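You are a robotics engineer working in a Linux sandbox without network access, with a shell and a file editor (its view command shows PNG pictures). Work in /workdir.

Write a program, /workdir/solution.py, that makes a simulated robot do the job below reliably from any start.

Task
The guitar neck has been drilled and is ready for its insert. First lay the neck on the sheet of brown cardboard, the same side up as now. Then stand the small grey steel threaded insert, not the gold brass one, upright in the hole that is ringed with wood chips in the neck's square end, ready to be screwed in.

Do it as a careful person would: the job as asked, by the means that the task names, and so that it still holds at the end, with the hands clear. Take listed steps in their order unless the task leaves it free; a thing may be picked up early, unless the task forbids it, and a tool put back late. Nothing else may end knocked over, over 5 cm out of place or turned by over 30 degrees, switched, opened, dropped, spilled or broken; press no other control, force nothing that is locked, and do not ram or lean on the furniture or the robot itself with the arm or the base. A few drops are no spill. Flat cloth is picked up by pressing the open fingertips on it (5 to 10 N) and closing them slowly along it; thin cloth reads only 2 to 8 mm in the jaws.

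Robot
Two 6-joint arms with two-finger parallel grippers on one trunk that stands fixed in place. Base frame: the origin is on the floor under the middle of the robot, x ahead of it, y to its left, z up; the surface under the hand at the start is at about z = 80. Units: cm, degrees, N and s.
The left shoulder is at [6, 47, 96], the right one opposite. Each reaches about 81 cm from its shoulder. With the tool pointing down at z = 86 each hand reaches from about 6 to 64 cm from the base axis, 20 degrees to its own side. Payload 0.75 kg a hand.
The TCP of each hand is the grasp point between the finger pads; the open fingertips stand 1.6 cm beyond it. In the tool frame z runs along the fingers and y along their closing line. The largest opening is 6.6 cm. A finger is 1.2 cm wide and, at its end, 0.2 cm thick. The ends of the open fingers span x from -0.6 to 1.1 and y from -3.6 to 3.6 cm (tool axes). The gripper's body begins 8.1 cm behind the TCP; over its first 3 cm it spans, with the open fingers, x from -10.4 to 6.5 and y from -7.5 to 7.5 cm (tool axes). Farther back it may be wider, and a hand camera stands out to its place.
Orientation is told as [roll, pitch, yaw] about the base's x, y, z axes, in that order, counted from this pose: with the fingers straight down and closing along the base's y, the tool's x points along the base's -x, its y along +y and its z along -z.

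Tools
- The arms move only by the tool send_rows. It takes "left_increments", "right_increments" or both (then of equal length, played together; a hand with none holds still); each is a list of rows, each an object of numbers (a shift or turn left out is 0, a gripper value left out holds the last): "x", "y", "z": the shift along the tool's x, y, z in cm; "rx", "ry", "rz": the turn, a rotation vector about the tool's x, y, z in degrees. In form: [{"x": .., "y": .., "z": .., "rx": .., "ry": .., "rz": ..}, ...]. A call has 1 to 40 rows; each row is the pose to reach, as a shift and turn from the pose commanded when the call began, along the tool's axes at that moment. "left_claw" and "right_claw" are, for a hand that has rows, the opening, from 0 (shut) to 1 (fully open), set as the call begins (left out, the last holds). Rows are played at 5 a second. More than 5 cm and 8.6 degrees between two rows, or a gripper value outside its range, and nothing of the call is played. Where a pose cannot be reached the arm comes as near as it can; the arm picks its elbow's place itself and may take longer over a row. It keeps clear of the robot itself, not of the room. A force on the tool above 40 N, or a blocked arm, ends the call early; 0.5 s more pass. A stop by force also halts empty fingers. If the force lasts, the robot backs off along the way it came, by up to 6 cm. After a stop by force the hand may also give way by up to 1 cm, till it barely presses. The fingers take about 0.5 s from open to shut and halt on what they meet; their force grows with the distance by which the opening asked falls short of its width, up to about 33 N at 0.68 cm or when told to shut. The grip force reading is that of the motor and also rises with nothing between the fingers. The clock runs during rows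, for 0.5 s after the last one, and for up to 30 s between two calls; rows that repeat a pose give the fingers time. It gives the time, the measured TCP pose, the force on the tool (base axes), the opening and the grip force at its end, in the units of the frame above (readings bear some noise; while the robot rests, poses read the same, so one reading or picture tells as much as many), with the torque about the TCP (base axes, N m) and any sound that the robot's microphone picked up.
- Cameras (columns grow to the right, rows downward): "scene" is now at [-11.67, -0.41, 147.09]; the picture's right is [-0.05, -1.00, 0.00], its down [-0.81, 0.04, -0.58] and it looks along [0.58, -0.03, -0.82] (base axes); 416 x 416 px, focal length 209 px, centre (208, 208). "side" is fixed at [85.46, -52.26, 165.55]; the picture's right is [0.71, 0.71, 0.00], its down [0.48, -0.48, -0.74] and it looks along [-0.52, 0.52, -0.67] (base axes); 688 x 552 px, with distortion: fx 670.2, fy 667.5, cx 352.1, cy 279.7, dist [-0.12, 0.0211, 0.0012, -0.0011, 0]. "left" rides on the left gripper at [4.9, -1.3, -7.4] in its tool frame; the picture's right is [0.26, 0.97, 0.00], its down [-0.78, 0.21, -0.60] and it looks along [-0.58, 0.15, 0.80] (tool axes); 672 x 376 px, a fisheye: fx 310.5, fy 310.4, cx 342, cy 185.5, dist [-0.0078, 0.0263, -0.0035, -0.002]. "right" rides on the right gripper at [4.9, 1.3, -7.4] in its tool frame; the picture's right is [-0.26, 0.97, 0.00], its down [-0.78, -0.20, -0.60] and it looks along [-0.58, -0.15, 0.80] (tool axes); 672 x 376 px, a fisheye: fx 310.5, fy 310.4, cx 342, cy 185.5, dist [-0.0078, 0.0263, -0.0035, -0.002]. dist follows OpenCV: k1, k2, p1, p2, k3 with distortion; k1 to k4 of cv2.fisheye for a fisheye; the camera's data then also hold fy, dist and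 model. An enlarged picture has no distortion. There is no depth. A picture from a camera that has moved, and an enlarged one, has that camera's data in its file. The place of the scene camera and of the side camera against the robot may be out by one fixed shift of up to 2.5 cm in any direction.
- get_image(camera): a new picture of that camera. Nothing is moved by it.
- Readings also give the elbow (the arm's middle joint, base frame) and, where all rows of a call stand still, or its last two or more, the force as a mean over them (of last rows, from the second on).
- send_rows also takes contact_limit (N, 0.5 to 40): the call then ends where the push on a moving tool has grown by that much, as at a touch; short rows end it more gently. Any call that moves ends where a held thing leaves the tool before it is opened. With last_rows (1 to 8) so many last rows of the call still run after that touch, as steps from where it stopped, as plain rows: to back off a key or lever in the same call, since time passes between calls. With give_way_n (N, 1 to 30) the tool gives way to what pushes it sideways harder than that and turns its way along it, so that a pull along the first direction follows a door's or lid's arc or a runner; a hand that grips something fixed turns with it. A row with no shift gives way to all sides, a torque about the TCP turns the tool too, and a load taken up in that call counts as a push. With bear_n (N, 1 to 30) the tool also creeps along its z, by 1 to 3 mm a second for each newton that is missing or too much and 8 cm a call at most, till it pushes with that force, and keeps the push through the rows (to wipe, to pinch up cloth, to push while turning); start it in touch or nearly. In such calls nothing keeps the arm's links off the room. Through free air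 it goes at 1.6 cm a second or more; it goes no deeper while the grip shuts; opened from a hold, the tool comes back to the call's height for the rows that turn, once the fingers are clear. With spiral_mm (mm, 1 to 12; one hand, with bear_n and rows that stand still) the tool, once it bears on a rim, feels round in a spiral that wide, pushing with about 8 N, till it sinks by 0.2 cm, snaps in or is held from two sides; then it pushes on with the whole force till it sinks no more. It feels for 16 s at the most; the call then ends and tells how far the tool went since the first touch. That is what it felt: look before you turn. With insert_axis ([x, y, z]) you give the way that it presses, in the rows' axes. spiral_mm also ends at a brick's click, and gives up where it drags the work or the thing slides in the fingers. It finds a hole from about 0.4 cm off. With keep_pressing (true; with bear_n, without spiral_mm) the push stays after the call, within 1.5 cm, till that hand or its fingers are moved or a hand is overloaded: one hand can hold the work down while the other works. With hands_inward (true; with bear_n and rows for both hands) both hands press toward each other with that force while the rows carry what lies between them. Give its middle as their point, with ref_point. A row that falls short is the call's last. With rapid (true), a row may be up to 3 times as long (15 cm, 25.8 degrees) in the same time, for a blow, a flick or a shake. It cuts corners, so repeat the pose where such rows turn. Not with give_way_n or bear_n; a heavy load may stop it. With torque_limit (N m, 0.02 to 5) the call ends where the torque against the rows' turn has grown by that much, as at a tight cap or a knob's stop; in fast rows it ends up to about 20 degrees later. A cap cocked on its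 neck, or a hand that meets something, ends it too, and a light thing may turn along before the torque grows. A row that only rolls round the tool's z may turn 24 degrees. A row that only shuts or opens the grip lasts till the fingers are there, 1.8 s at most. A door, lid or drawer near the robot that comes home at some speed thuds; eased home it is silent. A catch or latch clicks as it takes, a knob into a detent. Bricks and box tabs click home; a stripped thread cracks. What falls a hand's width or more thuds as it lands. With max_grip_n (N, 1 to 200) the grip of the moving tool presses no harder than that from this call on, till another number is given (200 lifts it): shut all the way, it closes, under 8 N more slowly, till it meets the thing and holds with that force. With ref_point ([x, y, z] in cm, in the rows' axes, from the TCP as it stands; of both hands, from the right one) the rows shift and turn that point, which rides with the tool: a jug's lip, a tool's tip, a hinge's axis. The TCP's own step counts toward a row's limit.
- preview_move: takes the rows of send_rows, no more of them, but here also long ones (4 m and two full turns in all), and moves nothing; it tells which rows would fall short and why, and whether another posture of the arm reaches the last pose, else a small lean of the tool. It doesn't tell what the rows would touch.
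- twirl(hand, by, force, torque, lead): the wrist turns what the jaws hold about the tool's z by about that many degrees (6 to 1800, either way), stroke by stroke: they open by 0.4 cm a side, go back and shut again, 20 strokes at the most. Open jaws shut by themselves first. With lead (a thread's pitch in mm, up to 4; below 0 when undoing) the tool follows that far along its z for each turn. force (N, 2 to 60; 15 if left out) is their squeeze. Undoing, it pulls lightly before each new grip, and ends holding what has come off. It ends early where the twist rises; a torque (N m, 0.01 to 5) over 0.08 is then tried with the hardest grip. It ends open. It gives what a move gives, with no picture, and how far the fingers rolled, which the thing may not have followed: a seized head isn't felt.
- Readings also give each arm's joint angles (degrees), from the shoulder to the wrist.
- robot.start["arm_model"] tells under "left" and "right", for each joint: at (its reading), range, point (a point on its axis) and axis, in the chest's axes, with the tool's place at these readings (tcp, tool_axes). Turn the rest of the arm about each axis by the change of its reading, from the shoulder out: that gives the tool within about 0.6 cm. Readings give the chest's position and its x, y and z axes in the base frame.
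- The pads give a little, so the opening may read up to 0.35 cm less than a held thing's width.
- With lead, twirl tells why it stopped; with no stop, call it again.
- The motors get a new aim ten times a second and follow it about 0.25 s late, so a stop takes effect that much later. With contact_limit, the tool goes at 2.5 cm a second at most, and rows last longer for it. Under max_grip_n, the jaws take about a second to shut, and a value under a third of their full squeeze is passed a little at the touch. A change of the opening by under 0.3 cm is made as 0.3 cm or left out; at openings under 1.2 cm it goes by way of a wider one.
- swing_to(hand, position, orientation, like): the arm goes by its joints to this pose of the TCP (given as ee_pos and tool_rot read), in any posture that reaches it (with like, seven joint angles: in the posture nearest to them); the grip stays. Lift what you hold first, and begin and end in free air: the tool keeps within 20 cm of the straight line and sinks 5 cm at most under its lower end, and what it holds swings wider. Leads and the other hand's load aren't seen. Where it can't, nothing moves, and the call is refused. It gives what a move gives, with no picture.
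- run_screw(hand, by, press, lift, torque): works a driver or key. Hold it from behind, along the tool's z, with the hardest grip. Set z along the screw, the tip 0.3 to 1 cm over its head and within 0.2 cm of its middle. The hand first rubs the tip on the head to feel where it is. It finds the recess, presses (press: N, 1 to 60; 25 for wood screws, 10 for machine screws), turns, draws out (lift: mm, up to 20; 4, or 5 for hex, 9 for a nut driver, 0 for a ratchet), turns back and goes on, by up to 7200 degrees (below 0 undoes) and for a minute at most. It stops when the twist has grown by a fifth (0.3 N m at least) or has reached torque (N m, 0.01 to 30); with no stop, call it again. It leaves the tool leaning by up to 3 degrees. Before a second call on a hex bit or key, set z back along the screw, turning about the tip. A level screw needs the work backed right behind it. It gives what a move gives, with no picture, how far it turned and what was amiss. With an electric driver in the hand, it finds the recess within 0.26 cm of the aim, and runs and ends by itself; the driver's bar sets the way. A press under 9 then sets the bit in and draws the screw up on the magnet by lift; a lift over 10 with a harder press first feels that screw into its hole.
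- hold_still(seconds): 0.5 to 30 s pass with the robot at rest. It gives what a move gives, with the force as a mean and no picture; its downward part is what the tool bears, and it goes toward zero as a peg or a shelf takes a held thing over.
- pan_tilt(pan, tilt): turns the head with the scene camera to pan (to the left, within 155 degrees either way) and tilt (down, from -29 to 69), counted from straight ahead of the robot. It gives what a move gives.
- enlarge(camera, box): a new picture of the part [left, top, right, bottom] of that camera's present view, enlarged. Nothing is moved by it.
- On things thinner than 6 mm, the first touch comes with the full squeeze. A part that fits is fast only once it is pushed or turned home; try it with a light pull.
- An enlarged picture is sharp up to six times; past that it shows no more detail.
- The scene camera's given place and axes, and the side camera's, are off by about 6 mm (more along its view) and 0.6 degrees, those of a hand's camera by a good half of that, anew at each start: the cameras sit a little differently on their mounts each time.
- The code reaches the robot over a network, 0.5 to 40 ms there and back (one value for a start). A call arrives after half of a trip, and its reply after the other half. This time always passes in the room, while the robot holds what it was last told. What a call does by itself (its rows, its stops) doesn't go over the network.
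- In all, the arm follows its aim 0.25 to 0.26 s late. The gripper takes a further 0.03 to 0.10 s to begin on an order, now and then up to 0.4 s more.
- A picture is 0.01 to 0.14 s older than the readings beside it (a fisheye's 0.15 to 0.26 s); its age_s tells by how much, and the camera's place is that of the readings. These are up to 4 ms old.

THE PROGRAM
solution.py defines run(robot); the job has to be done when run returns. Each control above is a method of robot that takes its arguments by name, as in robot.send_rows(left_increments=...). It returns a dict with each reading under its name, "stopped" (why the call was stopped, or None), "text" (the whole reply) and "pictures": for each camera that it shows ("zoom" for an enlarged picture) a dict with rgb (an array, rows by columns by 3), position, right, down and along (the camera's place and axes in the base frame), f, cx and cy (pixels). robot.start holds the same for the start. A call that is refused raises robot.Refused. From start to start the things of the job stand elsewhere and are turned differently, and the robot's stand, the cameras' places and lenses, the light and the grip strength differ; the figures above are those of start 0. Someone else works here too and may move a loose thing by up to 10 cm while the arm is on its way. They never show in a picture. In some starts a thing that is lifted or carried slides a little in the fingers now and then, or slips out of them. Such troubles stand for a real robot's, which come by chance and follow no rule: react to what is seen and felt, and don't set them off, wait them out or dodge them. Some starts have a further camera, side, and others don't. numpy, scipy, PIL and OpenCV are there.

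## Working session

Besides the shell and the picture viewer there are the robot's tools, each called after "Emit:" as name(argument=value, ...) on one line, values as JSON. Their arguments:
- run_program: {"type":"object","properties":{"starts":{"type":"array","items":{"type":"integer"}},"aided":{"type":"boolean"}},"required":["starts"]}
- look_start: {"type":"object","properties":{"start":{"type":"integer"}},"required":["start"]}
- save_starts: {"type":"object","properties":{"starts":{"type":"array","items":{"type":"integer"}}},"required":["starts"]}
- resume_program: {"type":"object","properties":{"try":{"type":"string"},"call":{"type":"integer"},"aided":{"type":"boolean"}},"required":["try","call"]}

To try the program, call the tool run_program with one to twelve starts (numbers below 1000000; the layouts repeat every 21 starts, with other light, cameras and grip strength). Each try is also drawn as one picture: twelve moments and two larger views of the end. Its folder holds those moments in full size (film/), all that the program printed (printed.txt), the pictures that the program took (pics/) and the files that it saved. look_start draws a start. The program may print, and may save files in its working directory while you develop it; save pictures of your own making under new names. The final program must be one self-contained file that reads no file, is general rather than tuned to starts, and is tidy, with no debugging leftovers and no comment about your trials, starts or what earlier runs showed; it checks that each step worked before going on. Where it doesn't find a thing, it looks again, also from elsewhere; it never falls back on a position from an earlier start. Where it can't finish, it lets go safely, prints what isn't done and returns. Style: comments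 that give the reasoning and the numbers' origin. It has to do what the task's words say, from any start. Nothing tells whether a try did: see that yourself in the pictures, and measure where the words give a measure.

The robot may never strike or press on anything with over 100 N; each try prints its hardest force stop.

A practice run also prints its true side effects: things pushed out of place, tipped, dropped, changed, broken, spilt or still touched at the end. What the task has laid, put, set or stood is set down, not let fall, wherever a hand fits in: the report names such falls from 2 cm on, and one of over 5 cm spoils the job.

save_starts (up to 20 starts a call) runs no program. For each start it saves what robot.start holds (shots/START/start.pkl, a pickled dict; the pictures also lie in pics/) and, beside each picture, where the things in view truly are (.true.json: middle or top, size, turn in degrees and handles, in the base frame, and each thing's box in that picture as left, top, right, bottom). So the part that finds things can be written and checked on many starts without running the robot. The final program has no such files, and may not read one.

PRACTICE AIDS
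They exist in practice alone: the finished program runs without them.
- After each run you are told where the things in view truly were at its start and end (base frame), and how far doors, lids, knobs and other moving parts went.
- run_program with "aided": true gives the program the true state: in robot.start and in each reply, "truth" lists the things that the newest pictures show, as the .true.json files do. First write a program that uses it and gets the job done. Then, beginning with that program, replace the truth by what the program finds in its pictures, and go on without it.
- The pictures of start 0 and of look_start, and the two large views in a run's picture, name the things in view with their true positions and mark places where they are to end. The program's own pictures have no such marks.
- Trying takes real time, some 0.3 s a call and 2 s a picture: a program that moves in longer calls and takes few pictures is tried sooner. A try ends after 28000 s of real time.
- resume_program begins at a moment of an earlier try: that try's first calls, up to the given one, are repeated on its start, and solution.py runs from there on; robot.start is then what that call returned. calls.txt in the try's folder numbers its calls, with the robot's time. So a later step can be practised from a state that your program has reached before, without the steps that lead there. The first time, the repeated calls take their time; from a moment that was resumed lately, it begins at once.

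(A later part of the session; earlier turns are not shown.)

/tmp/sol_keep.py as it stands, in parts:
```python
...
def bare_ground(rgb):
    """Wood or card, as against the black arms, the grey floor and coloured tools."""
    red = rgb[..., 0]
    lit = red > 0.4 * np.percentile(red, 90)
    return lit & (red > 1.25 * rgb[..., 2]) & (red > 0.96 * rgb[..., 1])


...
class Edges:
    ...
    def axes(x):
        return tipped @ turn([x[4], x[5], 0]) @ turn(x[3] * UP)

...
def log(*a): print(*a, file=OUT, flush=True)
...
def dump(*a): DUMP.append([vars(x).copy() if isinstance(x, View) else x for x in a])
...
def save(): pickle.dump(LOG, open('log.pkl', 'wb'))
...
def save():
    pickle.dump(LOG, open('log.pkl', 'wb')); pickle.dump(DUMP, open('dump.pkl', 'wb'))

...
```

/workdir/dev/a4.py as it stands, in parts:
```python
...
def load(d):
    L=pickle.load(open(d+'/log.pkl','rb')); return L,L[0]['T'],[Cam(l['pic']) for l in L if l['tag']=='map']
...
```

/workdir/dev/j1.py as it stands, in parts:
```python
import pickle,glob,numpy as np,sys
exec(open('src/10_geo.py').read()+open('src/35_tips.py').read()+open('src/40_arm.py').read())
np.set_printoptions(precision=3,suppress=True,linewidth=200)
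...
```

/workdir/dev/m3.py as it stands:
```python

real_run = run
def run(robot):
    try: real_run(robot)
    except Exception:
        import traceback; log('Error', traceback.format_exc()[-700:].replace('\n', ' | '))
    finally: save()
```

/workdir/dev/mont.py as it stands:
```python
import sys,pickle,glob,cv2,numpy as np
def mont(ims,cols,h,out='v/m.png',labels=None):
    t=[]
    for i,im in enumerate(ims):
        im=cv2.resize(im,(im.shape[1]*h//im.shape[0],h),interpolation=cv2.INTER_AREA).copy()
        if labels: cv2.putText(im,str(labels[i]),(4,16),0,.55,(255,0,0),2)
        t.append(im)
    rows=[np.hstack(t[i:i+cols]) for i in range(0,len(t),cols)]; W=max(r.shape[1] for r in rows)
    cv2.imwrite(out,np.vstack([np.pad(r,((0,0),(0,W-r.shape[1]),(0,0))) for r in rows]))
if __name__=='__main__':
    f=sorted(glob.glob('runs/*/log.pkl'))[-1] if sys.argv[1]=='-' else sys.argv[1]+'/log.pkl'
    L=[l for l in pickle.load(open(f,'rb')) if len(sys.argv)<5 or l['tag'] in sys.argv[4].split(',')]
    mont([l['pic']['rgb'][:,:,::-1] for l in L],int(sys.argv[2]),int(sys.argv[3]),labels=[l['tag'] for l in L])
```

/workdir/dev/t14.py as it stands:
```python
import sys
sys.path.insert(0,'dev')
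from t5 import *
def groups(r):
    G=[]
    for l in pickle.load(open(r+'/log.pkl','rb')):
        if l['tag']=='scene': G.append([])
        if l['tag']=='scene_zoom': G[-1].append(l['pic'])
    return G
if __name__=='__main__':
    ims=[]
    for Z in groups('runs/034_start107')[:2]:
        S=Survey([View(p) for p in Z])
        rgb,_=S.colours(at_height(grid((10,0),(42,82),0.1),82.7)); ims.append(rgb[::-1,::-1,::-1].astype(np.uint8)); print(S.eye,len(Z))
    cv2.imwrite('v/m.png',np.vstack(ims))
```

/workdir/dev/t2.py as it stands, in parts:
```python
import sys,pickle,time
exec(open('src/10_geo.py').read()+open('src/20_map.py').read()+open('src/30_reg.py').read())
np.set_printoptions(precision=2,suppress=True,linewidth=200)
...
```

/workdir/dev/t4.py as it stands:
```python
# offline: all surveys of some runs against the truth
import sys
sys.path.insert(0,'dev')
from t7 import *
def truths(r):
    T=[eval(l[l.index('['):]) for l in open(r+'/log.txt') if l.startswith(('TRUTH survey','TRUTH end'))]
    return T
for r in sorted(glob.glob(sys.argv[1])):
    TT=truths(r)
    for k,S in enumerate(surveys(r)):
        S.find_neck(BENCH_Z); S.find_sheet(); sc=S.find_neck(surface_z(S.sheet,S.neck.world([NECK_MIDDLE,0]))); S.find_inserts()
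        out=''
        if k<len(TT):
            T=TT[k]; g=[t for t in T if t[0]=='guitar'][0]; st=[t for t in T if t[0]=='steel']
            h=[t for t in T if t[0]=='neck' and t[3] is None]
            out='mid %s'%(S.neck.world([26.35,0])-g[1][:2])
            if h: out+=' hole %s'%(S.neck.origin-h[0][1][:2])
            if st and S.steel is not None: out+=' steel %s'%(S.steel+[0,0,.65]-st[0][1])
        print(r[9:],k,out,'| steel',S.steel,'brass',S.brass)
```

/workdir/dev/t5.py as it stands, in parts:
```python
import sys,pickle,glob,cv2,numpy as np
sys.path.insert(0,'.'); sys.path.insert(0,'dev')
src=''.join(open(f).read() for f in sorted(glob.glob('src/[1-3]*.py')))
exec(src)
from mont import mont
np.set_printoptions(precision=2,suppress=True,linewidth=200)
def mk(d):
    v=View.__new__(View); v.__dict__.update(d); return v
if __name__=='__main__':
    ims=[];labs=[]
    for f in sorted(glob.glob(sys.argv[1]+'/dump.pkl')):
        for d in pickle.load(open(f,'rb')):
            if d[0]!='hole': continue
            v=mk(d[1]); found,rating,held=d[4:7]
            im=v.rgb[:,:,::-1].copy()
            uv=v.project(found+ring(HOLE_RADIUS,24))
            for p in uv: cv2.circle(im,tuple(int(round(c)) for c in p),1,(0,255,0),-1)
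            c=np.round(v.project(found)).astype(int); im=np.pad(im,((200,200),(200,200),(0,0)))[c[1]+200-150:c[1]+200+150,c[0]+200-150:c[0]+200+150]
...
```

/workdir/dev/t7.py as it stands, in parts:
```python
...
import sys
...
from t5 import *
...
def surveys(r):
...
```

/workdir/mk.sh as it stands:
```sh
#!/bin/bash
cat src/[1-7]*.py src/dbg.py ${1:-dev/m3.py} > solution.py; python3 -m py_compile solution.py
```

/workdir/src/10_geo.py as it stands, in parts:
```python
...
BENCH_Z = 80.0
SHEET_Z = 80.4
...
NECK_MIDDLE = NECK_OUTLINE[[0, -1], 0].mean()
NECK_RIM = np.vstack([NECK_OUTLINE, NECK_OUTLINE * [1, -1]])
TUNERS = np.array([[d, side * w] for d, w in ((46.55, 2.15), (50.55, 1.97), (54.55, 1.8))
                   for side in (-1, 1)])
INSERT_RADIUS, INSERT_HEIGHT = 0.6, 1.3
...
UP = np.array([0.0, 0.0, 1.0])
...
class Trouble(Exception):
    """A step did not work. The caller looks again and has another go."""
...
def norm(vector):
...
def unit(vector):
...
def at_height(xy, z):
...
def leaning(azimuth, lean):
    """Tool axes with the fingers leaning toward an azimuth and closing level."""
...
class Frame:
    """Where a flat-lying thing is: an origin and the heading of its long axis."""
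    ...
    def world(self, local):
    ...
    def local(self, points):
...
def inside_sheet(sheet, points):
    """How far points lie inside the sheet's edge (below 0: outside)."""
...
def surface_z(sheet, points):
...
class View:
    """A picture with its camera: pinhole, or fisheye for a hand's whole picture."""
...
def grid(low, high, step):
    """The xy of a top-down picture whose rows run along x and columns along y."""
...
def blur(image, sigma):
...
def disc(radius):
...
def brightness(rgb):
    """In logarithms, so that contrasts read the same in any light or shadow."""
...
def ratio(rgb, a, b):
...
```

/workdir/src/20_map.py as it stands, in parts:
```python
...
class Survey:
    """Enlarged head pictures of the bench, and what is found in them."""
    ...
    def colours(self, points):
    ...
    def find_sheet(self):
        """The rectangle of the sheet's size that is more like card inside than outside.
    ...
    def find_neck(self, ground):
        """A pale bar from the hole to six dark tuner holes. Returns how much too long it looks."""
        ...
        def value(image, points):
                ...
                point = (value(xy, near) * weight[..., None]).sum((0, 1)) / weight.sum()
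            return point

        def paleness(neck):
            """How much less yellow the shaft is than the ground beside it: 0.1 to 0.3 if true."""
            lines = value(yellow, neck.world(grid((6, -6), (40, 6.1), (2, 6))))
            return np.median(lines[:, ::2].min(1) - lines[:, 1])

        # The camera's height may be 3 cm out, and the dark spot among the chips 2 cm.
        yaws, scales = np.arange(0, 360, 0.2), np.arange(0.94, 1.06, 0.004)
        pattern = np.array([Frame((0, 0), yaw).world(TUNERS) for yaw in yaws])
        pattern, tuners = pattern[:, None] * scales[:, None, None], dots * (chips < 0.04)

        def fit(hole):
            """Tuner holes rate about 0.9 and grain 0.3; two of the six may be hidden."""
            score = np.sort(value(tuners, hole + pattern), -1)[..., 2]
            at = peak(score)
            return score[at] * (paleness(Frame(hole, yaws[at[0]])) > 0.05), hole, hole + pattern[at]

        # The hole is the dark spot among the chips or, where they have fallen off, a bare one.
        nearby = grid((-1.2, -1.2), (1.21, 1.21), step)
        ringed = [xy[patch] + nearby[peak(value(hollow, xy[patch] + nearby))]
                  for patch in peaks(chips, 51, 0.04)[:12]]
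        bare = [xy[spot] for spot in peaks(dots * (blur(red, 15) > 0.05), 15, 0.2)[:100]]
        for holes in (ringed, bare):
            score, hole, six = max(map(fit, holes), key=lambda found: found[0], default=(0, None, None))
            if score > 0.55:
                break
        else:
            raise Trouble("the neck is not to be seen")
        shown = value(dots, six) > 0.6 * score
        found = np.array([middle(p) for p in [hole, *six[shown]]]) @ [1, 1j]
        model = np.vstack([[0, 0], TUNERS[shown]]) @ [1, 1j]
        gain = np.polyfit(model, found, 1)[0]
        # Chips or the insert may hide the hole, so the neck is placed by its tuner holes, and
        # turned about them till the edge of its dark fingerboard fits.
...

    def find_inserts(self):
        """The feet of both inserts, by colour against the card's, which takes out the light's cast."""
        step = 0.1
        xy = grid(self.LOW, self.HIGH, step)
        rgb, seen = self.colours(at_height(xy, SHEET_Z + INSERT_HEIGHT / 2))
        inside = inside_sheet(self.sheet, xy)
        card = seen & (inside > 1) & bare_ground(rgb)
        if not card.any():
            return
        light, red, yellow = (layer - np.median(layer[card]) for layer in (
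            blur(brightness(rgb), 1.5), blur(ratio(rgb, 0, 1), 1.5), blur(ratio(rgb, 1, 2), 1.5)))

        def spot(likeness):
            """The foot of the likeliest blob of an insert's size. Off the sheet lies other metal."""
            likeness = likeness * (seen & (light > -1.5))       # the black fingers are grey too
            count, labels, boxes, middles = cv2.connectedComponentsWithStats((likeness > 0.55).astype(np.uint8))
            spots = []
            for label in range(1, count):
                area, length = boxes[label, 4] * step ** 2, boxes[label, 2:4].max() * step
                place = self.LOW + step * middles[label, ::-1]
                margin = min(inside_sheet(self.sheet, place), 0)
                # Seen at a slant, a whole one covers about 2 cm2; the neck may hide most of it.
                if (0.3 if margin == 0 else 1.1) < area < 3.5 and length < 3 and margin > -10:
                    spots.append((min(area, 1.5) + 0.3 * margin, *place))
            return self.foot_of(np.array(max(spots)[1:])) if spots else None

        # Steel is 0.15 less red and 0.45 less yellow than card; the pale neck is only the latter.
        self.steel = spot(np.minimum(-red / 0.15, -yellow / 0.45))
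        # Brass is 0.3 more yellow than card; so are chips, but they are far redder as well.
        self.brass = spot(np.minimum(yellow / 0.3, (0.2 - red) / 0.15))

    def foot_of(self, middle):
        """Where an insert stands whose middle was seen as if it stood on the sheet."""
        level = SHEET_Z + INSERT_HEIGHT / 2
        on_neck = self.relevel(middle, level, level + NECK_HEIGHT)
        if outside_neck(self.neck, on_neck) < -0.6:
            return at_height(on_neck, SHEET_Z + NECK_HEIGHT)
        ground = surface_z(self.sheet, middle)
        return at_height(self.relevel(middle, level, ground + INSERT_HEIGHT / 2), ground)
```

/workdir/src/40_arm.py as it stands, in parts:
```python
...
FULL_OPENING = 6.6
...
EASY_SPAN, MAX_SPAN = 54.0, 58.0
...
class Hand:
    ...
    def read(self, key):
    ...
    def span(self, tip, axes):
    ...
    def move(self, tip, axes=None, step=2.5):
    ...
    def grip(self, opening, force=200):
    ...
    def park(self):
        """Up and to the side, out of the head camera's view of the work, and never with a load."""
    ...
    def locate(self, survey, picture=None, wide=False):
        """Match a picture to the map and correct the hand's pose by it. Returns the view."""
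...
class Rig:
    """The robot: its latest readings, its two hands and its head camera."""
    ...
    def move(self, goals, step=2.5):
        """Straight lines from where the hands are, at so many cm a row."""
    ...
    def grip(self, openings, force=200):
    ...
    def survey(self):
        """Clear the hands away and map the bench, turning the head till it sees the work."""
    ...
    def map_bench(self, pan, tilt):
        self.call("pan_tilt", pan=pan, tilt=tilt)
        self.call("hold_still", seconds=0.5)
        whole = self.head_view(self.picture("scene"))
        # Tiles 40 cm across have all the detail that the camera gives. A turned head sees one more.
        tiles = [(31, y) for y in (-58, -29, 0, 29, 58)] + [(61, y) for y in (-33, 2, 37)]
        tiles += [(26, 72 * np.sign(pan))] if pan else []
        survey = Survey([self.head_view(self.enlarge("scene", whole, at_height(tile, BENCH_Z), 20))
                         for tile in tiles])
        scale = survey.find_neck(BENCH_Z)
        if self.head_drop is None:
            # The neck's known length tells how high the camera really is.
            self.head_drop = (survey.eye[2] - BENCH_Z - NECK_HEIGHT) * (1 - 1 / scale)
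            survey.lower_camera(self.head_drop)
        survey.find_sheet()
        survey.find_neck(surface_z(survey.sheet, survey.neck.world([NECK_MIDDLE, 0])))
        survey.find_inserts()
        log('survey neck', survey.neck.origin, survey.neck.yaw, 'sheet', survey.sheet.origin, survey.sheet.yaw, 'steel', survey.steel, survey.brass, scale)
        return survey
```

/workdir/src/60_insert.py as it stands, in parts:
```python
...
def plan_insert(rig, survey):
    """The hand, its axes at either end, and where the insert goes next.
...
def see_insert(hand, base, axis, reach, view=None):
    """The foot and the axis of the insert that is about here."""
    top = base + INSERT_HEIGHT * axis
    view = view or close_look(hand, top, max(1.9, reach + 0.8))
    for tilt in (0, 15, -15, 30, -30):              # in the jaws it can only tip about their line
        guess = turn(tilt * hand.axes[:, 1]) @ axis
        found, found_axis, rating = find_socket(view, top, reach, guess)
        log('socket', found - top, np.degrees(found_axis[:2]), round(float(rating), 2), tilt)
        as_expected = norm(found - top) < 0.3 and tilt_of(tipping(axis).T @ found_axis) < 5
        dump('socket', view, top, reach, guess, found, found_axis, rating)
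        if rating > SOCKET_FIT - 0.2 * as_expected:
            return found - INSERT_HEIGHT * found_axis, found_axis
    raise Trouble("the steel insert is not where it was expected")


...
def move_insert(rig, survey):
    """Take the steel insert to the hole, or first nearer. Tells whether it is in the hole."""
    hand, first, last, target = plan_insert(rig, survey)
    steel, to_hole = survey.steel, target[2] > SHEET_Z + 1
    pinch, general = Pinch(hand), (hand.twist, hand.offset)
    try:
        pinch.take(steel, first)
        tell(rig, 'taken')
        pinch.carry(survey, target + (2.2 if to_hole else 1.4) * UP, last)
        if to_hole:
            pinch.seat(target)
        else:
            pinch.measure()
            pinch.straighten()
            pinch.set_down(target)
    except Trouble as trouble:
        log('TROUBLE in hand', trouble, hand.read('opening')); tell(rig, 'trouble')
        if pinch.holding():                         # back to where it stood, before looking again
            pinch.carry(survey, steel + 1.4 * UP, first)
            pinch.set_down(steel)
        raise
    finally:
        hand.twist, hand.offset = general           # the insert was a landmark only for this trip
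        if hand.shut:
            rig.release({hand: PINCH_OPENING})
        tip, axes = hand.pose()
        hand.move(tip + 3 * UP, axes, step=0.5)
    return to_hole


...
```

View /workdir/v/m.png

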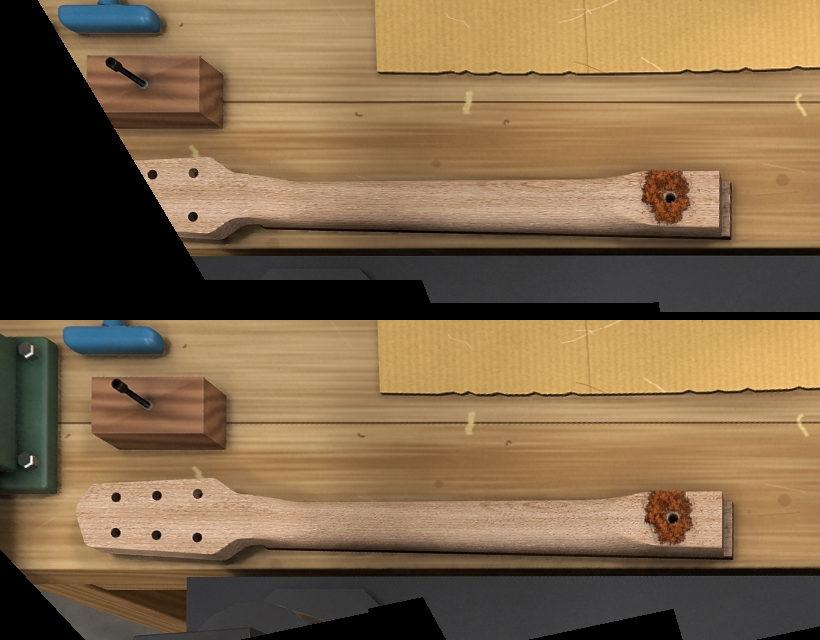

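```bash
cd /workdir; python3 - <<'EOF'
def sub(s, a, b):
    assert s.count(a) == 1, a
    return s.replace(a, b)
p='src/20_map.py'; s=open(p).read()
a=s.index("        def paleness(neck):"); b=s.index("        # The camera's height may be 3 cm out")
s=s[:a]+'''        def pale_wood(neck):
            """The shaft is 0.1 to 0.3 less yellow than the bench or card beside it, but not grey."""
            lines = neck.world(grid((6, -6), (40, 6.1), (2, 6)))
            paler = value(yellow, lines[:, ::2]).max(1) - value(yellow, lines[:, 1])
            return min(np.median(paler), np.median(value(red, lines[:, 1]))) > 0.05

'''+s[b:]
s=sub(s,"score[at] * (paleness(Frame(hole, yaws[at[0]])) > 0.05)","score[at] * pale_wood(Frame(hole, yaws[at[0]]))")
s=sub(s,"            if score > 0.55:\n","            self.dbg = score, holes is ringed\n            if score > 0.55:\n")
open(p,'w').write(s)
EOF
cat > dev/t13.py <<'EOF'
import sys
sys.path.insert(0,'dev')
from t14 import *
for r in sorted(sum([glob.glob(g) for g in sys.argv[1].split(',')],[])):
    out=[]
    for Z in groups(r)[:int(sys.argv[2])]:
        S=Survey([View(p) for p in Z])
        try: S.find_neck(BENCH_Z); out.append('%.2f%s(%.0f,%.0f,%.0f)'%(S.dbg[0],'' if S.dbg[1] else 'B',*S.neck.origin,S.neck.yaw))
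        except Trouble: out.append('FAIL%.2f'%S.dbg[0])
    print(r[5:],*out,flush=True)
EOF
(python3 dev/t13.py 'runs/032*,runs/034*' 3 > /tmp/a.txt &  python3 dev/t13.py 'runs/029*,runs/030*,runs/028*' 2 > /tmp/b.txt; wait); cat /tmp/a.txt /tmp/b.txt; awk '/staged 6.38/{f=1} f&&n++<34' runs/034_start102/log.txt | grep -v TRUTH | sed -E 's/(\.[0-9][0-9])[0-9]+/\1/g' | cut -c1-130
```

```text
032_start100 1.08(32,6,-90) 0.84(58,27,-96) 0.85(58,27,-96)
032_start101 1.12(31,-5,95) 0.96(49,-20,84) 0.94(49,-20,84)
032_start102 0.98(29,-0,83) 0.96(49,-14,81) 0.94(49,-14,81)
032_start103 1.17(24,6,-82) 0.94(60,31,-97) 0.96(60,31,-97)
032_start104 0.99(31,6,-90) FAIL0.35 1.00B(31,8,-90)
032_start105 0.94(27,18,-92) 0.94(27,18,-92) 0.73(55,23,-92)
032_start106 1.01(38,13,-89) 0.83(62,31,-92) 0.83(62,31,-92)
032_start107 FAIL0.23 0.66(22,16,89) 0.97(51,-14,86)
032_start108 1.01(32,6,-91) 0.85(55,25,-94) 0.80(55,25,-94)
032_start109 0.90(31,16,-90) 0.74(48,25,-88) 0.74(48,25,-88)
032_start110 0.89(32,9,89) 0.89(61,-13,88) 0.88(61,-13,88)
032_start111 1.05(29,-3,-85) 0.91(46,13,-90) 0.90(47,14,-90)
034_start102 1.00(29,-0,83) 0.93(49,-14,81) 0.90(49,-14,81)
034_start104 0.99(31,6,-90) 0.74(58,24,-94) 0.72(58,24,-94)
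034_start107 FAIL0.22 0.90(22,16,90) FAIL0.23
034_start111 1.04(29,-3,-85) 1.06(32,11,-86) 0.91(61,28,-94)
028_start0 1.02(28,15,-92) 0.73(58,21,-91)
028_start1 1.01(38,13,-92) 0.85(64,29,-95)
028_start10 0.95(33,2,-90) 0.78(57,23,-96)
028_start13 0.97(35,-1,-93) 0.76(56,19,-88)
028_start14 0.97(28,18,-96) 0.90(45,28,-90)
028_start2 FAIL0.46 0.64(22,15,89)
028_start5 0.95(32,8,89) 0.93(61,-13,88)
028_start7 1.01(32,14,-91) 0.91(46,33,-87)
028_start8 1.09(30,20,-92) 0.97(46,31,-91)
028_start9 0.88(31,9,-98) 0.84(49,33,-92)
029_start2 FAIL0.38 0.95(22,15,89)
030_start15 1.21(28,5,-94) 1.08(47,30,-90)
030_start16 0.98(30,7,-90) 0.86(56,30,-96)
030_start17 1.07(32,-6,96) 1.00(52,-22,84)
030_start18 1.06(29,-0,83) 1.04(51,-13,83)
030_start19 1.06(24,2,-81) 0.80(57,25,-93)
030_start20 1.13(30,5,-90) 0.92(58,27,-94)
030_start23 0.70(23,16,89) 1.01(52,-14,85)
030_start33 0.85(31,8,-89) 0.76(55,30,-97)
030_start44 0.97(24,13,90) 1.06(58,-17,92)
030_start45 1.16(31,8,-89) 0.94(54,28,-93)
staged 6.38 left 53.99 [43.79 -1.12 80.4 ]
grip [('left', 3.0, 0.0, array([ 25.56,  47.75, 108.13]))]
   left at [67.84 15.08 89.79] miss [-0.26  0.08 -0.27] [-0.21  0.34  0.3 ] F [-18.8, 10.6, 2.6] 3.0
   left at [69.07 14.61 84.89] miss [-0.11  0.16 -0.17] [ 0.2   0.12 -0.16] F [-19.5, 11.2, 4.1] 3.0
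socket [ 0.71 -0.12  0.01] [0.56 0.18] 0.96 0
   left at [69.06 14.44 82.56] miss [-0.12 -0.01 -0.1 ] [ 0.05  0.08 -0.09] F [-22.7, 9.8, 3.4] 3.0
socket [-0.   -0.01  0.03] [-0.03 -0.22] 0.93 0
   left at [69.14 14.48 81.58] miss [-0.04  0.03 -0.18] [-0.08  0.4   0.03] F [-20.7, 8.8, 6.2] 3.0
socket [ 0.13 -0.02 -0.01] [-0.21 -0.33] 0.91 0
   left at [69.29 14.5  81.  ] miss [-0.03  0.06 -0.06] [-0.17  0.22 -0.07] F [-22.0, 9.6, 6.2] 3.0
   left at [69.25 14.44 81.02] miss [-0.04 -0.06  0.02] [-0.21  0.11 -0.02] F [-0.5, -1.1, -0.7] 3.0
grip [('left', 1.11, 18.8, array([69.26, 14.47, 81.02]))]
socket [ 2.07 -0.67 -0.14] [-0.05  1.78] 0.89 0
held [-0.52  0.32  1.99] 1.78
   left at [68.96 14.52 84.84] miss [-0.3   0.05 -0.41] [ 0.37  0.59 -0.22] F [10.0, -3.0, -8.4] 1.11
   left at [42.24  0.02 85.03] miss [-0.12 -0.18 -0.22] [ 0.15  0.37 -0.18] F [7.8, -11.9, -6.9] 1.11
   left at [42.37  0.29 82.39] miss [ 0.01  0.1  -0.17] [0.2  0.11 0.23] F [3.2, -2.4, 4.8] 1.11
socket [ 0.91 -0.85 -0.07] [-0.21  2.23] 0.9 0
held [-1.2   0.5   3.05] 2.23
   left at [41.38  0.93 81.65] miss [-0.11 -0.07 -0.17] [ 0.28  0.01 -0.01] F [11.6, -11.8, -8.1] 1.11
   left at [41.36  1.1  80.81] miss [-0.07  0.03 -0.31] [ 0.36  0.23 -0.27] F [0.5, -3.0, 6.1] 1.11
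   left at [41.29  1.07 80.54] miss [-0.14  0.   -0.28] [0.22 0.42 0.1 ] F [3.1, -1.1, 6.1] 1.11
   left at [41.34  1.   80.47] miss [-0.09 -0.07  0.05] [-0.07 -0.03 -0.05] F [1.1, 0.1, 9.0] 1.11
   left at [41.32  0.99 80.48] miss [-0.02 -0.01  0.01] [-0.07  0.09 -0.26] F [-0.9, -0.8, -1.4] 1.11
grip [('left', 3.0, 0.1, array([41.2 ,  0.88, 80.53]))]
socket [-0.94  0.84  0.11] [-0.61  0.75] 0.81 0
   left at [41.84  0.89 83.33] miss [-0.1   0.13 -0.25] [ 0.19  0.07 -0.12] F [7.2, -10.5, -9.0] 3.0
   left at [41.63  0.86 93.84] miss [-0.21 -0.03 -0.16] [ 0.19  0.07 -0.12] F [-2.9, 1.9, -8.2] 3.0
survey neck [ 47.69 -14.5 ] 80.94 sheet [60.13  6.68] 88.0 steel [41.23  1.53 80.  ] [69.2  5.1 80.4] 1.00
direct 0.14 20.00
grip [('right', 3.0, 0.1, array([ 24.62, -47.84, 108.47]))]
   right at [41.02  1.3  89.42] miss [ 0.01  0.08 -0.1 ] [-0.06  0.01 -0.22] F [-15.0, -22.3, -3.7] 3.0
```

```bash
cd /workdir; cat > dev/t16.py <<'EOF'
import sys
sys.path.insert(0,'dev')
from t5 import *
R=[]
for f in sorted(glob.glob('runs/02[6-9]*/dump.pkl')+glob.glob('runs/03*/dump.pkl')):
    for d in pickle.load(open(f,'rb')):
        if d[0]!='socket': continue
        v=mk(d[1]); top,reach,guess,found,ax,rating=d[2:]
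        s=unit(top-v.pos); e=found-top
        R.append((np.degrees(np.arccos(-s@guess)),np.degrees(np.arccos(-s[2])),reach,e@s,norm(e-(e@s)*s),rating,int(f.split('start')[1][:-9])))
R=np.array(R)
for lo,hi in ((0,45),(45,55),(55,62),(62,68),(68,73),(73,77),(77,90)):
    for wide in (0,1):
        r=R[(R[:,1]>=lo)&(R[:,1]<hi)&((R[:,2]>1)==wide)]
        g=r[r[:,5]>0.68]
        if len(g): print(lo,hi,'wide' if wide else 'near',len(r),len(g),'depth p50,95,max',np.percentile(abs(g[:,3]),[50,95,100]),'across',np.percentile(g[:,4],[50,95,100]))
print(R[(R[:,5]>0.68)&(R[:,2]<1)&(abs(R[:,3])>0.5)])
EOF
python3 dev/t16.py
```

```text
0 45 near 58 46 depth p50,95,max [0.06 0.2  0.23] across [0.06 0.18 0.37]
0 45 wide 65 45 depth p50,95,max [0.3  0.72 0.92] across [0.42 0.98 2.22]
45 55 near 233 227 depth p50,95,max [0.05 0.19 0.31] across [0.04 0.11 0.2 ]
45 55 wide 17 7 depth p50,95,max [0.26 0.86 1.03] across [0.57 1.92 2.41]
55 62 near 92 87 depth p50,95,max [0.05 0.22 0.94] across [0.04 0.13 0.2 ]
55 62 wide 2 2 depth p50,95,max [0.31 0.46 0.48] across [0.98 1.04 1.05]
62 68 near 9 9 depth p50,95,max [0.04 0.17 0.19] across [0.05 0.13 0.13]
62 68 wide 4 4 depth p50,95,max [0.39 0.62 0.64] across [0.3  1.01 1.13]
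68 73 near 9 9 depth p50,95,max [0.04 0.1  0.12] across [0.04 0.15 0.2 ]
73 77 near 14 14 depth p50,95,max [0.05 0.15 0.17] across [0.04 0.15 0.2 ]
77 90 near 32 22 depth p50,95,max [0.12 1.26 2.18] across [0.05 0.26 0.32]
[[ 58.94  59.36   0.7    0.94   0.01   0.97  15.  ]
 [ 55.74  55.66   0.7   -0.93   0.01   0.95  15.  ]
 [ 58.37  58.42   0.7    0.7    0.02   0.89  15.  ]
 [ 86.12  86.12   0.7    0.91   0.06   0.89  18.  ]
 [ 85.49  85.57   0.7    2.18   0.09   0.89 102.  ]
 [ 84.91  85.6    0.7    1.25   0.03   0.9  102.  ]
 [ 85.86  85.86   0.7   -1.27   0.04   0.81 102.  ]]
```

```bash
cd /workdir; python3 - <<'EOF'
def sub(s, a, b):
    assert s.count(a) == 1, a
    return s.replace(a, b)
p='src/20_map.py'; s=open(p).read()
s=sub(s,"            self.dbg = score, holes is ringed\n","")
open(p,'w').write(s)
p='src/60_insert.py'; s=open(p).read()
s=sub(s,'''    for tilt in (0, 15, -15, 30, -30): ''','''    if unit(view.pos - top) @ axis < 0.2:           # past 78 degrees its top is too thin a sliver to fit
        return base, axis
    for tilt in (0, 15, -15, 30, -30): ''')
open(p,'w').write(s)
EOF
cat > dev/m4.py <<'EOF'

real_run = run
real_survey = Rig.survey
def blind(self):
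    s = real_survey(self)
    if inside_sheet(s.sheet, s.neck.world(NECK_RIM)).min() > 0:
        log('head saw', s.steel); s.steel = None
    return s
Rig.survey = blind
real_search = search_by_hand
def search_by_hand(rig, survey):
    r = real_search(rig, survey); log('hand saw', r); return r
def run(robot):
    try: real_run(robot)
    except Exception:
        import traceback; log('Error', traceback.format_exc()[-700:].replace('\n', ' | '))
    finally: save()
EOF
./mk.sh dev/m4.py
```

```text
(no output)
```

Emit:
run_program(starts=[107,102], aided=true)

```text
start 107: the program ran to its end; ended at 583 s after 511 calls; force stops 0; side effects: none; picture: runs/035_start107/film.png
truly, at the start (base frame, cm): guitar neck middle [23.9, 39.6, 81.3], turned 89.0 degrees; cardboard sheet middle [55.6, 5.2, 80.2], turned 92.0 degrees; steel threaded insert middle [46.9, -4.1, 81.0], turned 92.0 degrees; neck heel hole top [23.7, 13.3, 80.9], turned 89.0 degrees; brass threaded insert middle [46.6, 5.9, 81.0], turned 92.0 degrees; black neck bolt middle [35.0, 65.0, 83.6], turned -90.0 degrees; mahogany trial block middle [35.0, 65.0, 81.4], turned -90.0 degrees; long hex key middle [48.3, 70.0, 81.0], turned -90.0 degrees
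truly, at the end (base frame, cm): guitar neck middle [53.4, 10.3, 81.7], turned 86.0 degrees; cardboard sheet middle [55.6, 5.2, 80.2], turned 92.0 degrees; steel threaded insert middle [46.9, -4.1, 81.0], turned 92.0 degrees; neck heel hole top [51.6, -16.0, 81.3], turned 86.0 degrees; black neck bolt middle [35.0, 65.0, 83.6], turned -90.0 degrees; mahogany trial block middle [35.0, 65.0, 81.4], turned -90.0 degrees; plywood board middle [62.6, -55.1, 97.8], turned -90.0 degrees; grip mat middle [63.5, -56.5, 97.2], its own corners [[50.2, -36.0, 97.2], [50.2, -76.1, 97.2], [71.0, -77.4, 97.2], [80.0, -36.0, 97.2]], 100% lying open; drill chuck middle [65.0, -55.0, 118.1], turned to 0.0 degrees (shut 0.0, open 360.0); long hex key middle [48.3, 70.0, 81.0], turned -90.0 degrees; drill press table middle [64.5, -55.6, 95.4], slid to 0.0 (shut 0.0, open 4.0); quill lock lever middle [63.9, -47.5, 128.0], turned to 70.0 degrees (shut 0.0, open 70.0); vise jaw middle [20.8, 83.0, 85.8], slid to 8.0 (shut 0.0, open 9.0); drill quill middle [65.0, -55.0, 128.9], slid to 0.0 (shut 0.0, open 6.0); left bench drawer middle [42.2, 45.0, 67.8], slid to 0.0 (shut 0.0, open 34.0)
truly, parts that move: vise jaw slides from 0 (shut) to 90 (open) mm: 80 at the start, 80 to 80 on the way, 80 at the end; drill chuck turns from 0 (shut) to 360 (open) degrees: 0 at the start, 0 to 0 on the way, 0 at the end; drill press table slides from 0 (shut) to 40 (open) mm: 0 at the start, 0 to 0 on the way, 0 at the end; quill lock lever turns from 0 (shut) to 70 (open) degrees: 70 at the start, 70 to 70 on the way, 70 at the end; drill quill slides from 0 (shut) to 60 (open) mm: 0 at the start, 0 to 0 on the way, 0 at the end; drill press switch turns from -25 (shut) to 25 (open) degrees: -25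 at the start, -25 to -25 on the way, -25 at the end; vise handle turns from 0 (shut) to 8100 (open) degrees: 7200 at the start, 7200 to 7200 on the way, 7200 at the end; left bench drawer slides from 0 (shut) to 340 (open) mm: 0 at the start, 0 to 0 on the way, 0 at the end
Looking again: the steel insert is not where it was expected.
Looking again: the steel insert is not where it was expected.
Looking again: the steel insert is not where it was expected.
Looking again: the steel insert is not where it was expected.
Looking again: the steel insert does not stand upright.
Looking again: the steel insert does not stand upright.
Looking again: the steel insert is not where it was expected.
Looking again: the steel insert is not where it was expected.
Looking again: the steel insert is not where it was expected.
Looking again: the steel insert is not where it was expected.
Looking again: the steel insert is not where it was expected.
Looking again: the steel insert does not stand upright.
Not done: the steel insert does not stand in the hole.

start 102: the program ran to its end; ended at 495 s after 413 calls; force stops 0; side effects: none; picture: runs/035_start102/film.png
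truly, at the start (base frame, cm): guitar neck middle [32.8, 24.7, 81.3], turned 83.0 degrees; cardboard sheet middle [61.4, 6.2, 80.2], turned -91.0 degrees; steel threaded insert middle [70.6, 15.0, 81.0], turned -91.0 degrees; neck heel hole top [29.7, -1.5, 80.9], turned 83.0 degrees; brass threaded insert middle [70.4, 5.0, 81.0], turned -91.0 degrees; black neck bolt middle [35.0, 65.0, 83.6], turned -90.0 degrees
truly, at the end (base frame, cm): guitar neck middle [53.0, 11.4, 81.7], turned 81.0 degrees; cardboard sheet middle [61.4, 6.2, 80.2], turned -91.0 degrees; steel threaded insert middle [39.2, -0.3, 80.6], turned -130.0 degrees; neck heel hole top [49.1, -14.6, 81.3], turned 81.0 degrees; black neck bolt middle [35.0, 65.0, 83.6], turned -90.0 degrees; mahogany trial block middle [35.0, 65.0, 81.4], turned -90.0 degrees; plywood board middle [62.6, -55.1, 97.8], turned -90.0 degrees; drill press switch middle [56.6, -54.3, 133.2], turned to -25.0 degrees (shut -25.0, open 25.0); grip mat middle [63.5, -56.5, 97.2], its own corners [[50.2, -36.0, 97.2], [50.2, -76.1, 97.2], [71.0, -77.4, 97.2], [80.0, -36.0, 97.2]], 100% lying open; drill chuck middle [65.0, -55.0, 118.1], turned to 0.0 degrees (shut 0.0, open 360.0); long hex key middle [48.3, 70.0, 81.0], turned -90.0 degrees; drill press table middle [64.5, -55.6, 95.4], slid to 0.0 (shut 0.0, open 4.0); quill lock lever middle [63.9, -47.5, 128.0], turned to 70.0 degrees (shut 0.0, open 70.0); vise jaw middle [20.8, 83.0, 85.8], slid to 8.0 (shut 0.0, open 9.0); drill quill middle [65.0, -55.0, 128.9], slid to 0.0 (shut 0.0, open 6.0); left bench drawer middle [42.2, 45.0, 67.8], slid to 0.0 (shut 0.0, open 34.0)
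truly, parts that move: vise jaw slides from 0 (shut) to 90 (open) mm: 80 at the start, 80 to 80 on the way, 80 at the end; drill chuck turns from 0 (shut) to 360 (open) degrees: 0 at the start, 0 to 0 on the way, 0 at the end; drill press table slides from 0 (shut) to 40 (open) mm: 0 at the start, 0 to 0 on the way, 0 at the end; quill lock lever turns from 0 (shut) to 70 (open) degrees: 70 at the start, 70 to 70 on the way, 70 at the end; drill quill slides from 0 (shut) to 60 (open) mm: 0 at the start, 0 to 0 on the way, 0 at the end; sixth tuner post turns from -720 (shut) to 720 (open) degrees: -0 at the start, -0 to -0 on the way, -0 at the end; fifth tuner post turns from -720 (shut) to 720 (open) degrees: -0 at the start, -0 to -0 on the way, -0 at the end; left bench drawer slides from 0 (shut) to 340 (open) mm: 0 at the start, 0 to 0 on the way, 0 at the end
Looking again: the steel insert is not where it was expected.
Looking again: the steel insert is not where it was expected.
Looking again: the steel insert is not where it was expected.
Looking again: no hand can reach the steel insert.
Looking again: no hand can reach the steel insert.
Looking again: the steel insert is not where it was expected.
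Looking again: the steel insert is not where it was expected.
Looking again: the steel insert is not where it was expected.
Looking again: the steel insert is not where it was expected.
Looking again: the steel insert is not where it was expected.
Looking again: the steel insert is not where it was expected.
Not done: the steel insert does not stand in the hole.
```

```bash
cd /workdir; for s in 107 102; do grep -E 'saw' runs/035_start$s/log.txt | head -8 | tr '\n' ' '; echo; done; cat > dev/t17.py <<'EOF'
import sys
sys.path.insert(0,'dev')
from t5 import *
ims=[]
for r in ('runs/035_start107','runs/035_start102'):
    L=[l for l in pickle.load(open(r+'/log.pkl','rb')) if l['tag'] in('left','right')]
    for l in L[5:7] if '107' in r else L[6:8]: ims.append(l['pic']['rgb'][:,:,::-1])
cv2.imwrite('v/m.png',np.vstack([np.hstack(ims[:2]),np.hstack(ims[2:])]))
EOF
python3 dev/t17.py
```

```text
head saw [44.27 -2.88 80.4 ] hand saw [ 47.04 -12.04  80.4 ] head saw [44.44 -2.48 80.4 ] hand saw [55.07 33.39 83.1 ] head saw [44.35 -2.68 80.4 ] hand saw [61.45  6.22 80.4 ] head saw [44.23 -2.88 80.4 ] hand saw [50.63 28.11 83.1 ] 
head saw [69.   14.72 80.4 ] hand saw [74.5  19.65 80.4 ] head saw [68.78 14.74 80.4 ] hand saw [72.75 14.36 80.4 ] head saw [69.13 14.66 80.4 ] hand saw [71.08 15.51 80.4 ] head saw [37.71 -0.51 80.  ] hand saw [73.77 12.95 80.4 ] 
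```

View /workdir/v/m.png

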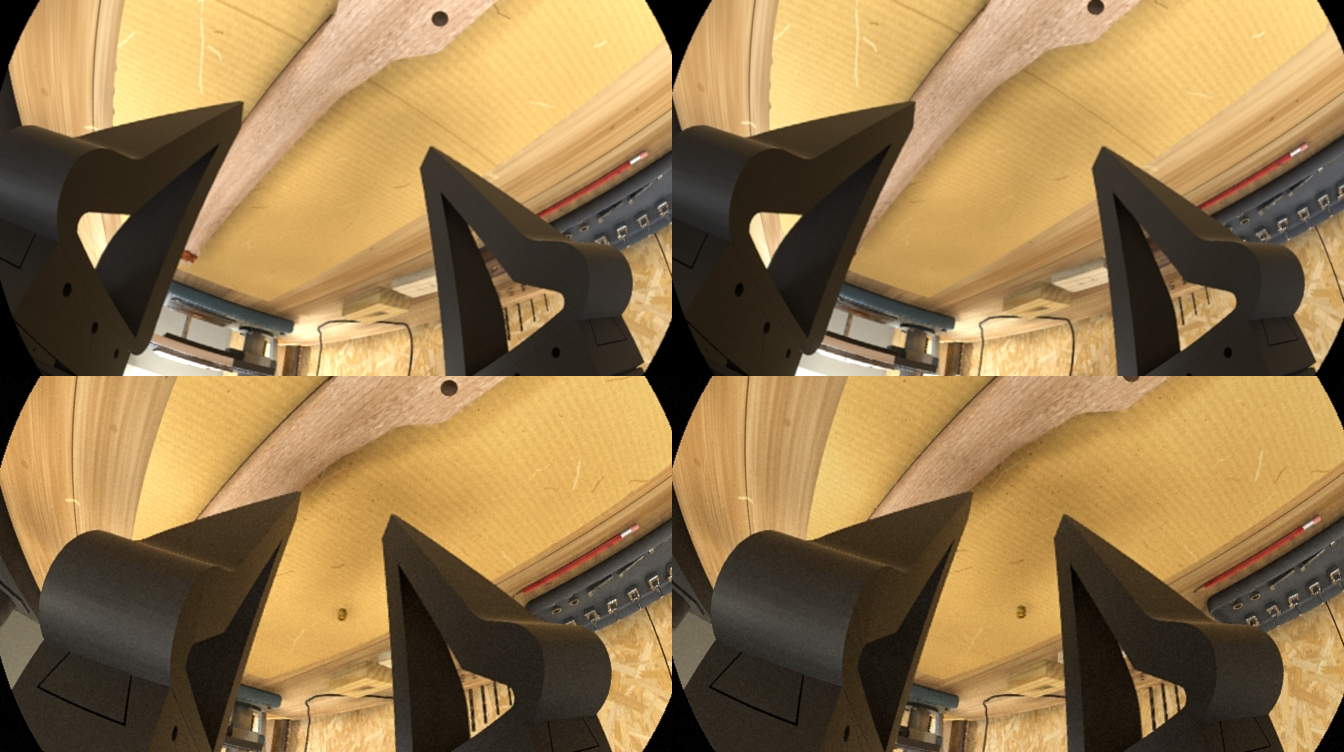

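```bash
cd /workdir; python3 - <<'EOF'
def sub(s, a, b):
    assert s.count(a) == 1, a
    return s.replace(a, b)
p='src/20_map.py'; s=open(p).read()
a=s.index("    def find_inserts(self):"); b=s.index("    def foot_of(")
s=s[:a]+'''    def find_inserts(self):
        """Where the steel insert's foot may be and where the brass one's, the likeliest first.

        Colours count against the card's, which takes out the light's cast.
        """
        step = 0.1
        xy = grid(self.LOW, self.HIGH, step)
        rgb, seen = self.colours(at_height(xy, SHEET_Z + INSERT_HEIGHT / 2))
        card = seen & (inside_sheet(self.sheet, xy) > 1) & bare_ground(rgb)
        if not card.any():
            return [], []
        light, red, yellow = (layer - np.median(layer[card]) for layer in (
            blur(brightness(rgb), 1.5), blur(ratio(rgb, 0, 1), 1.5), blur(ratio(rgb, 1, 2), 1.5)))
        # Black fingers and tools are grey too, at their edges most of all.
        black = cv2.morphologyEx((light < -1.5).astype(np.uint8), cv2.MORPH_OPEN, disc(10))
        usable = seen & (light > -1.5) & (cv2.dilate(black, disc(8)) == 0)

        def feet(likeness):
            count, _, boxes, middles = cv2.connectedComponentsWithStats((usable & (likeness > 0.55)).astype(np.uint8))
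            spots = []
            for box, middle in zip(boxes[1:], middles[1:]):
                area, length = box[4] * step ** 2, box[2:4].max() * step
                foot = self.foot_of(self.LOW + step * middle[::-1])
                margin = min(inside_sheet(self.sheet, foot), 0)     # off the sheet lies other metal
                tuner_hole = norm(self.neck.local(foot) - TUNERS).min() < 1.2
                # Seen at a slant, a whole insert covers about 2 cm2; the neck may hide most of it.
                if (0.3 if margin == 0 else 1.1) < area < 3.5 and length < 3 and margin > -12 and not tuner_hole:
                    spots.append((min(area, 1.5) + 0.3 * margin, *foot))
            return [np.array(spot[1:]) for spot in sorted(spots, reverse=True)]

        # Steel is 0.15 less red and 0.45 less yellow than card; the pale neck is only the latter.
        # Brass is 0.3 more yellow than card; so are chips, but they are far redder as well.
        return feet(np.minimum(-red / 0.15, -yellow / 0.45)), feet(np.minimum(yellow / 0.3, (0.2 - red) / 0.15))

'''+s[b:]
s=s.replace("count, _, boxes, middles = cv2.connectedComponentsWithStats((usable & (likeness > 0.55)).astype(np.uint8))",
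"*_, boxes, middles = cv2.connectedComponentsWithStats((usable & (likeness > 0.55)).astype(np.uint8))")
open(p,'w').write(s)
p='src/40_arm.py'; s=open(p).read()
s=sub(s,"        survey.find_inserts()\n","        survey.steel, survey.brass = (next(iter(feet), None) for feet in survey.find_inserts())\n")
open(p,'w').write(s)
p='src/60_insert.py'; s=open(p).read()
a=s.index("def search_by_hand(")
s=s[:a]+'''def search_by_hand(rig, survey):
    """Where the head doesn't see the steel insert, look from above: behind the neck, then wider."""
    line = survey.neck.world([[along, 0] for along in range(53)])
    for behind, hand in itertools.product((3, -7, 13), rig.hands):
        spot = line[np.argmin(np.abs(line[:, 1] - survey.sheet.origin[1] - 15 * hand.side))]
        spot = at_height(spot + [behind, 0], SHEET_Z)
        # What lies 14 beyond the fingertips shows in the top of the picture, clear of them.
        poses = [(spot - 14 * axes[:, 2], axes) for axes in (leaning(-15 * hand.side, lean) for lean in range(0, 46, 5))]
        pose = next((pose for pose in poses if hand.span(*pose) < EASY_SPAN + 2), None)
        if pose is None:
            continue
        hand.grip(FULL_OPENING)
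        hand.move(*pose, step=4)
        close = Survey([hand.locate(survey)])
        close.sheet, close.neck = survey.sheet, survey.neck
        for foot in close.find_inserts()[0]:
            log('candidate', foot)
            if norm(foot - spot) < 22:              # farther off, the socket is too small to fit
                with contextlib.suppress(Trouble):
                    see_insert(hand, foot, UP, 1.2)
                    return foot
        hand.park()
    raise Trouble("the steel insert is not to be seen")
'''
s=sub(s,'''    hand, first, last, target = plan_insert(rig, survey)
''','''    hand, first, last, target = plan_insert(rig, survey)
    for other in set(rig.hands) - {hand}:
        other.park()
''')
open(p,'w').write(s)
p='dev/t4.py'; s=open(p).read()
s=s.replace("S.find_neck(BENCH_Z); S.find_sheet(); sc","\n        try: S.find_neck(BENCH_Z)\n        except Trouble: print(r[9:],k,'no neck'); continue\n        S.find_sheet(); sc").replace("S.find_inserts()","a,b=S.find_inserts(); S.steel=next(iter(a),None); S.brass=next(iter(b),None)")
open(p,'w').write(s)
EOF
./mk.sh dev/m4.py; cat > dev/t18.py <<'EOF'
# offline: the insert finder against what the run found
import sys,re
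sys.path.insert(0,'dev')
from t7 import *
for r in sorted(sum([glob.glob(g) for g in sys.argv[1].split(',')],[])):
    old=[l for l in open(r+'/log.txt') if l.startswith('survey neck')]; k=0; out=[]
    for S in surveys(r)[:5]:
        try: S.find_neck(BENCH_Z); S.find_sheet(); S.find_neck(surface_z(S.sheet,S.neck.world([NECK_MIDDLE,0])))
        except Trouble: continue
        a,b=S.find_inserts()
        if k>=len(old): break
        m=re.search(r'steel (\[.*?\]|None)',old[k]).group(1); k+=1
        d='oldNone' if m=='None' else 'LOST' if not a else '%.1f'%norm(a[0]-np.array(m[1:-1].split(),float))
        out.append('%s(%d,%d)'%(d,len(a),len(b)))
    print(r[5:],*out,flush=True)
EOF
(python3 dev/t18.py 'runs/032_start1?[0-35-9],runs/034*2' > /tmp/a.txt &  python3 dev/t18.py 'runs/029*,runs/030*,runs/028_start2' > /tmp/b.txt; wait); cat /tmp/a.txt /tmp/b.txt
```

```text
032_start100 0.0(1,1) 0.0(1,1) 0.0(1,1) 0.0(1,1)
032_start101 0.0(1,1) 0.0(1,1) 0.0(1,1) 0.0(1,1)
032_start102 0.0(1,1) 0.0(1,1) 0.0(1,1) 0.0(1,1) 0.0(1,1)
032_start103 0.0(1,1) 0.0(1,1) 0.0(1,1)
032_start105 0.0(1,1) 0.0(1,1) 0.0(1,1) 0.0(1,1) 0.0(1,1)
032_start106 0.0(1,1) 0.0(1,1) 0.0(1,1)
032_start107 0.0(1,1) 0.0(1,2) 0.0(1,1)
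032_start108 0.0(1,1) 0.0(1,4) 0.0(1,3) 0.0(1,4)
032_start109 0.0(1,1) 0.0(1,1) 0.0(1,1) 0.0(1,1)
032_start110 0.0(1,1) 0.0(1,1) 0.0(1,1)
032_start111 0.0(1,1) 0.0(1,1) 0.0(2,1) 0.0(2,1) 0.0(2,1)
034_start102 0.0(1,1) 0.0(1,1) 0.0(1,1) 0.0(1,1) 0.0(1,1)Traceback (most recent call last):
  File "/workdir/dev/t18.py", line 13, in <module>
    d='oldNone' if m=='None' else 'LOST' if not a else '%.1f'%norm(a[0]-np.array(m[1:-1].split(),float))
                                                                   ~~~~^~~~~~~~~~~~~~~~~~~~~~~~~~~~~~~~
ValueError: operands could not be broadcast together with shapes (3,) (2,) 
```

```bash
cd /workdir; (python3 dev/t18.py 'runs/029*,runs/030_start1*' > /tmp/a.txt &  python3 dev/t18.py 'runs/030_start[2-4]*' > /tmp/b.txt; wait); cat /tmp/a.txt /tmp/b.txt
```

```text
029_start2 0.2(1,1) 0.4(1,2) 0.1(1,3) 0.1(1,5)
030_start15 0.0(1,1) 0.0(1,1) 0.0(1,1) 0.0(1,1)
030_start16 0.0(1,1) 0.0(1,1) 0.0(1,1)
030_start17 0.0(1,1) 0.0(1,1) 0.0(1,1) 0.0(1,1) 0.0(1,1)
030_start18 0.0(1,1) 0.0(1,1) 0.0(1,1) 0.0(1,1)
030_start19 0.0(1,1) 0.0(1,1) 0.0(1,1) 0.0(1,1)
030_start20 0.0(1,1) 0.0(1,1) 0.0(1,1) 0.0(1,1)
030_start23 0.0(1,1) 0.0(1,2) 0.0(1,1) 0.0(1,1)
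030_start33 0.0(1,1) 0.0(1,1) 0.0(1,1)
030_start44 0.0(1,1) 0.0(1,1) 0.0(1,1) 0.0(1,1) 0.0(1,1)
030_start45 0.0(1,1) 0.0(1,1) 0.0(1,1)
```

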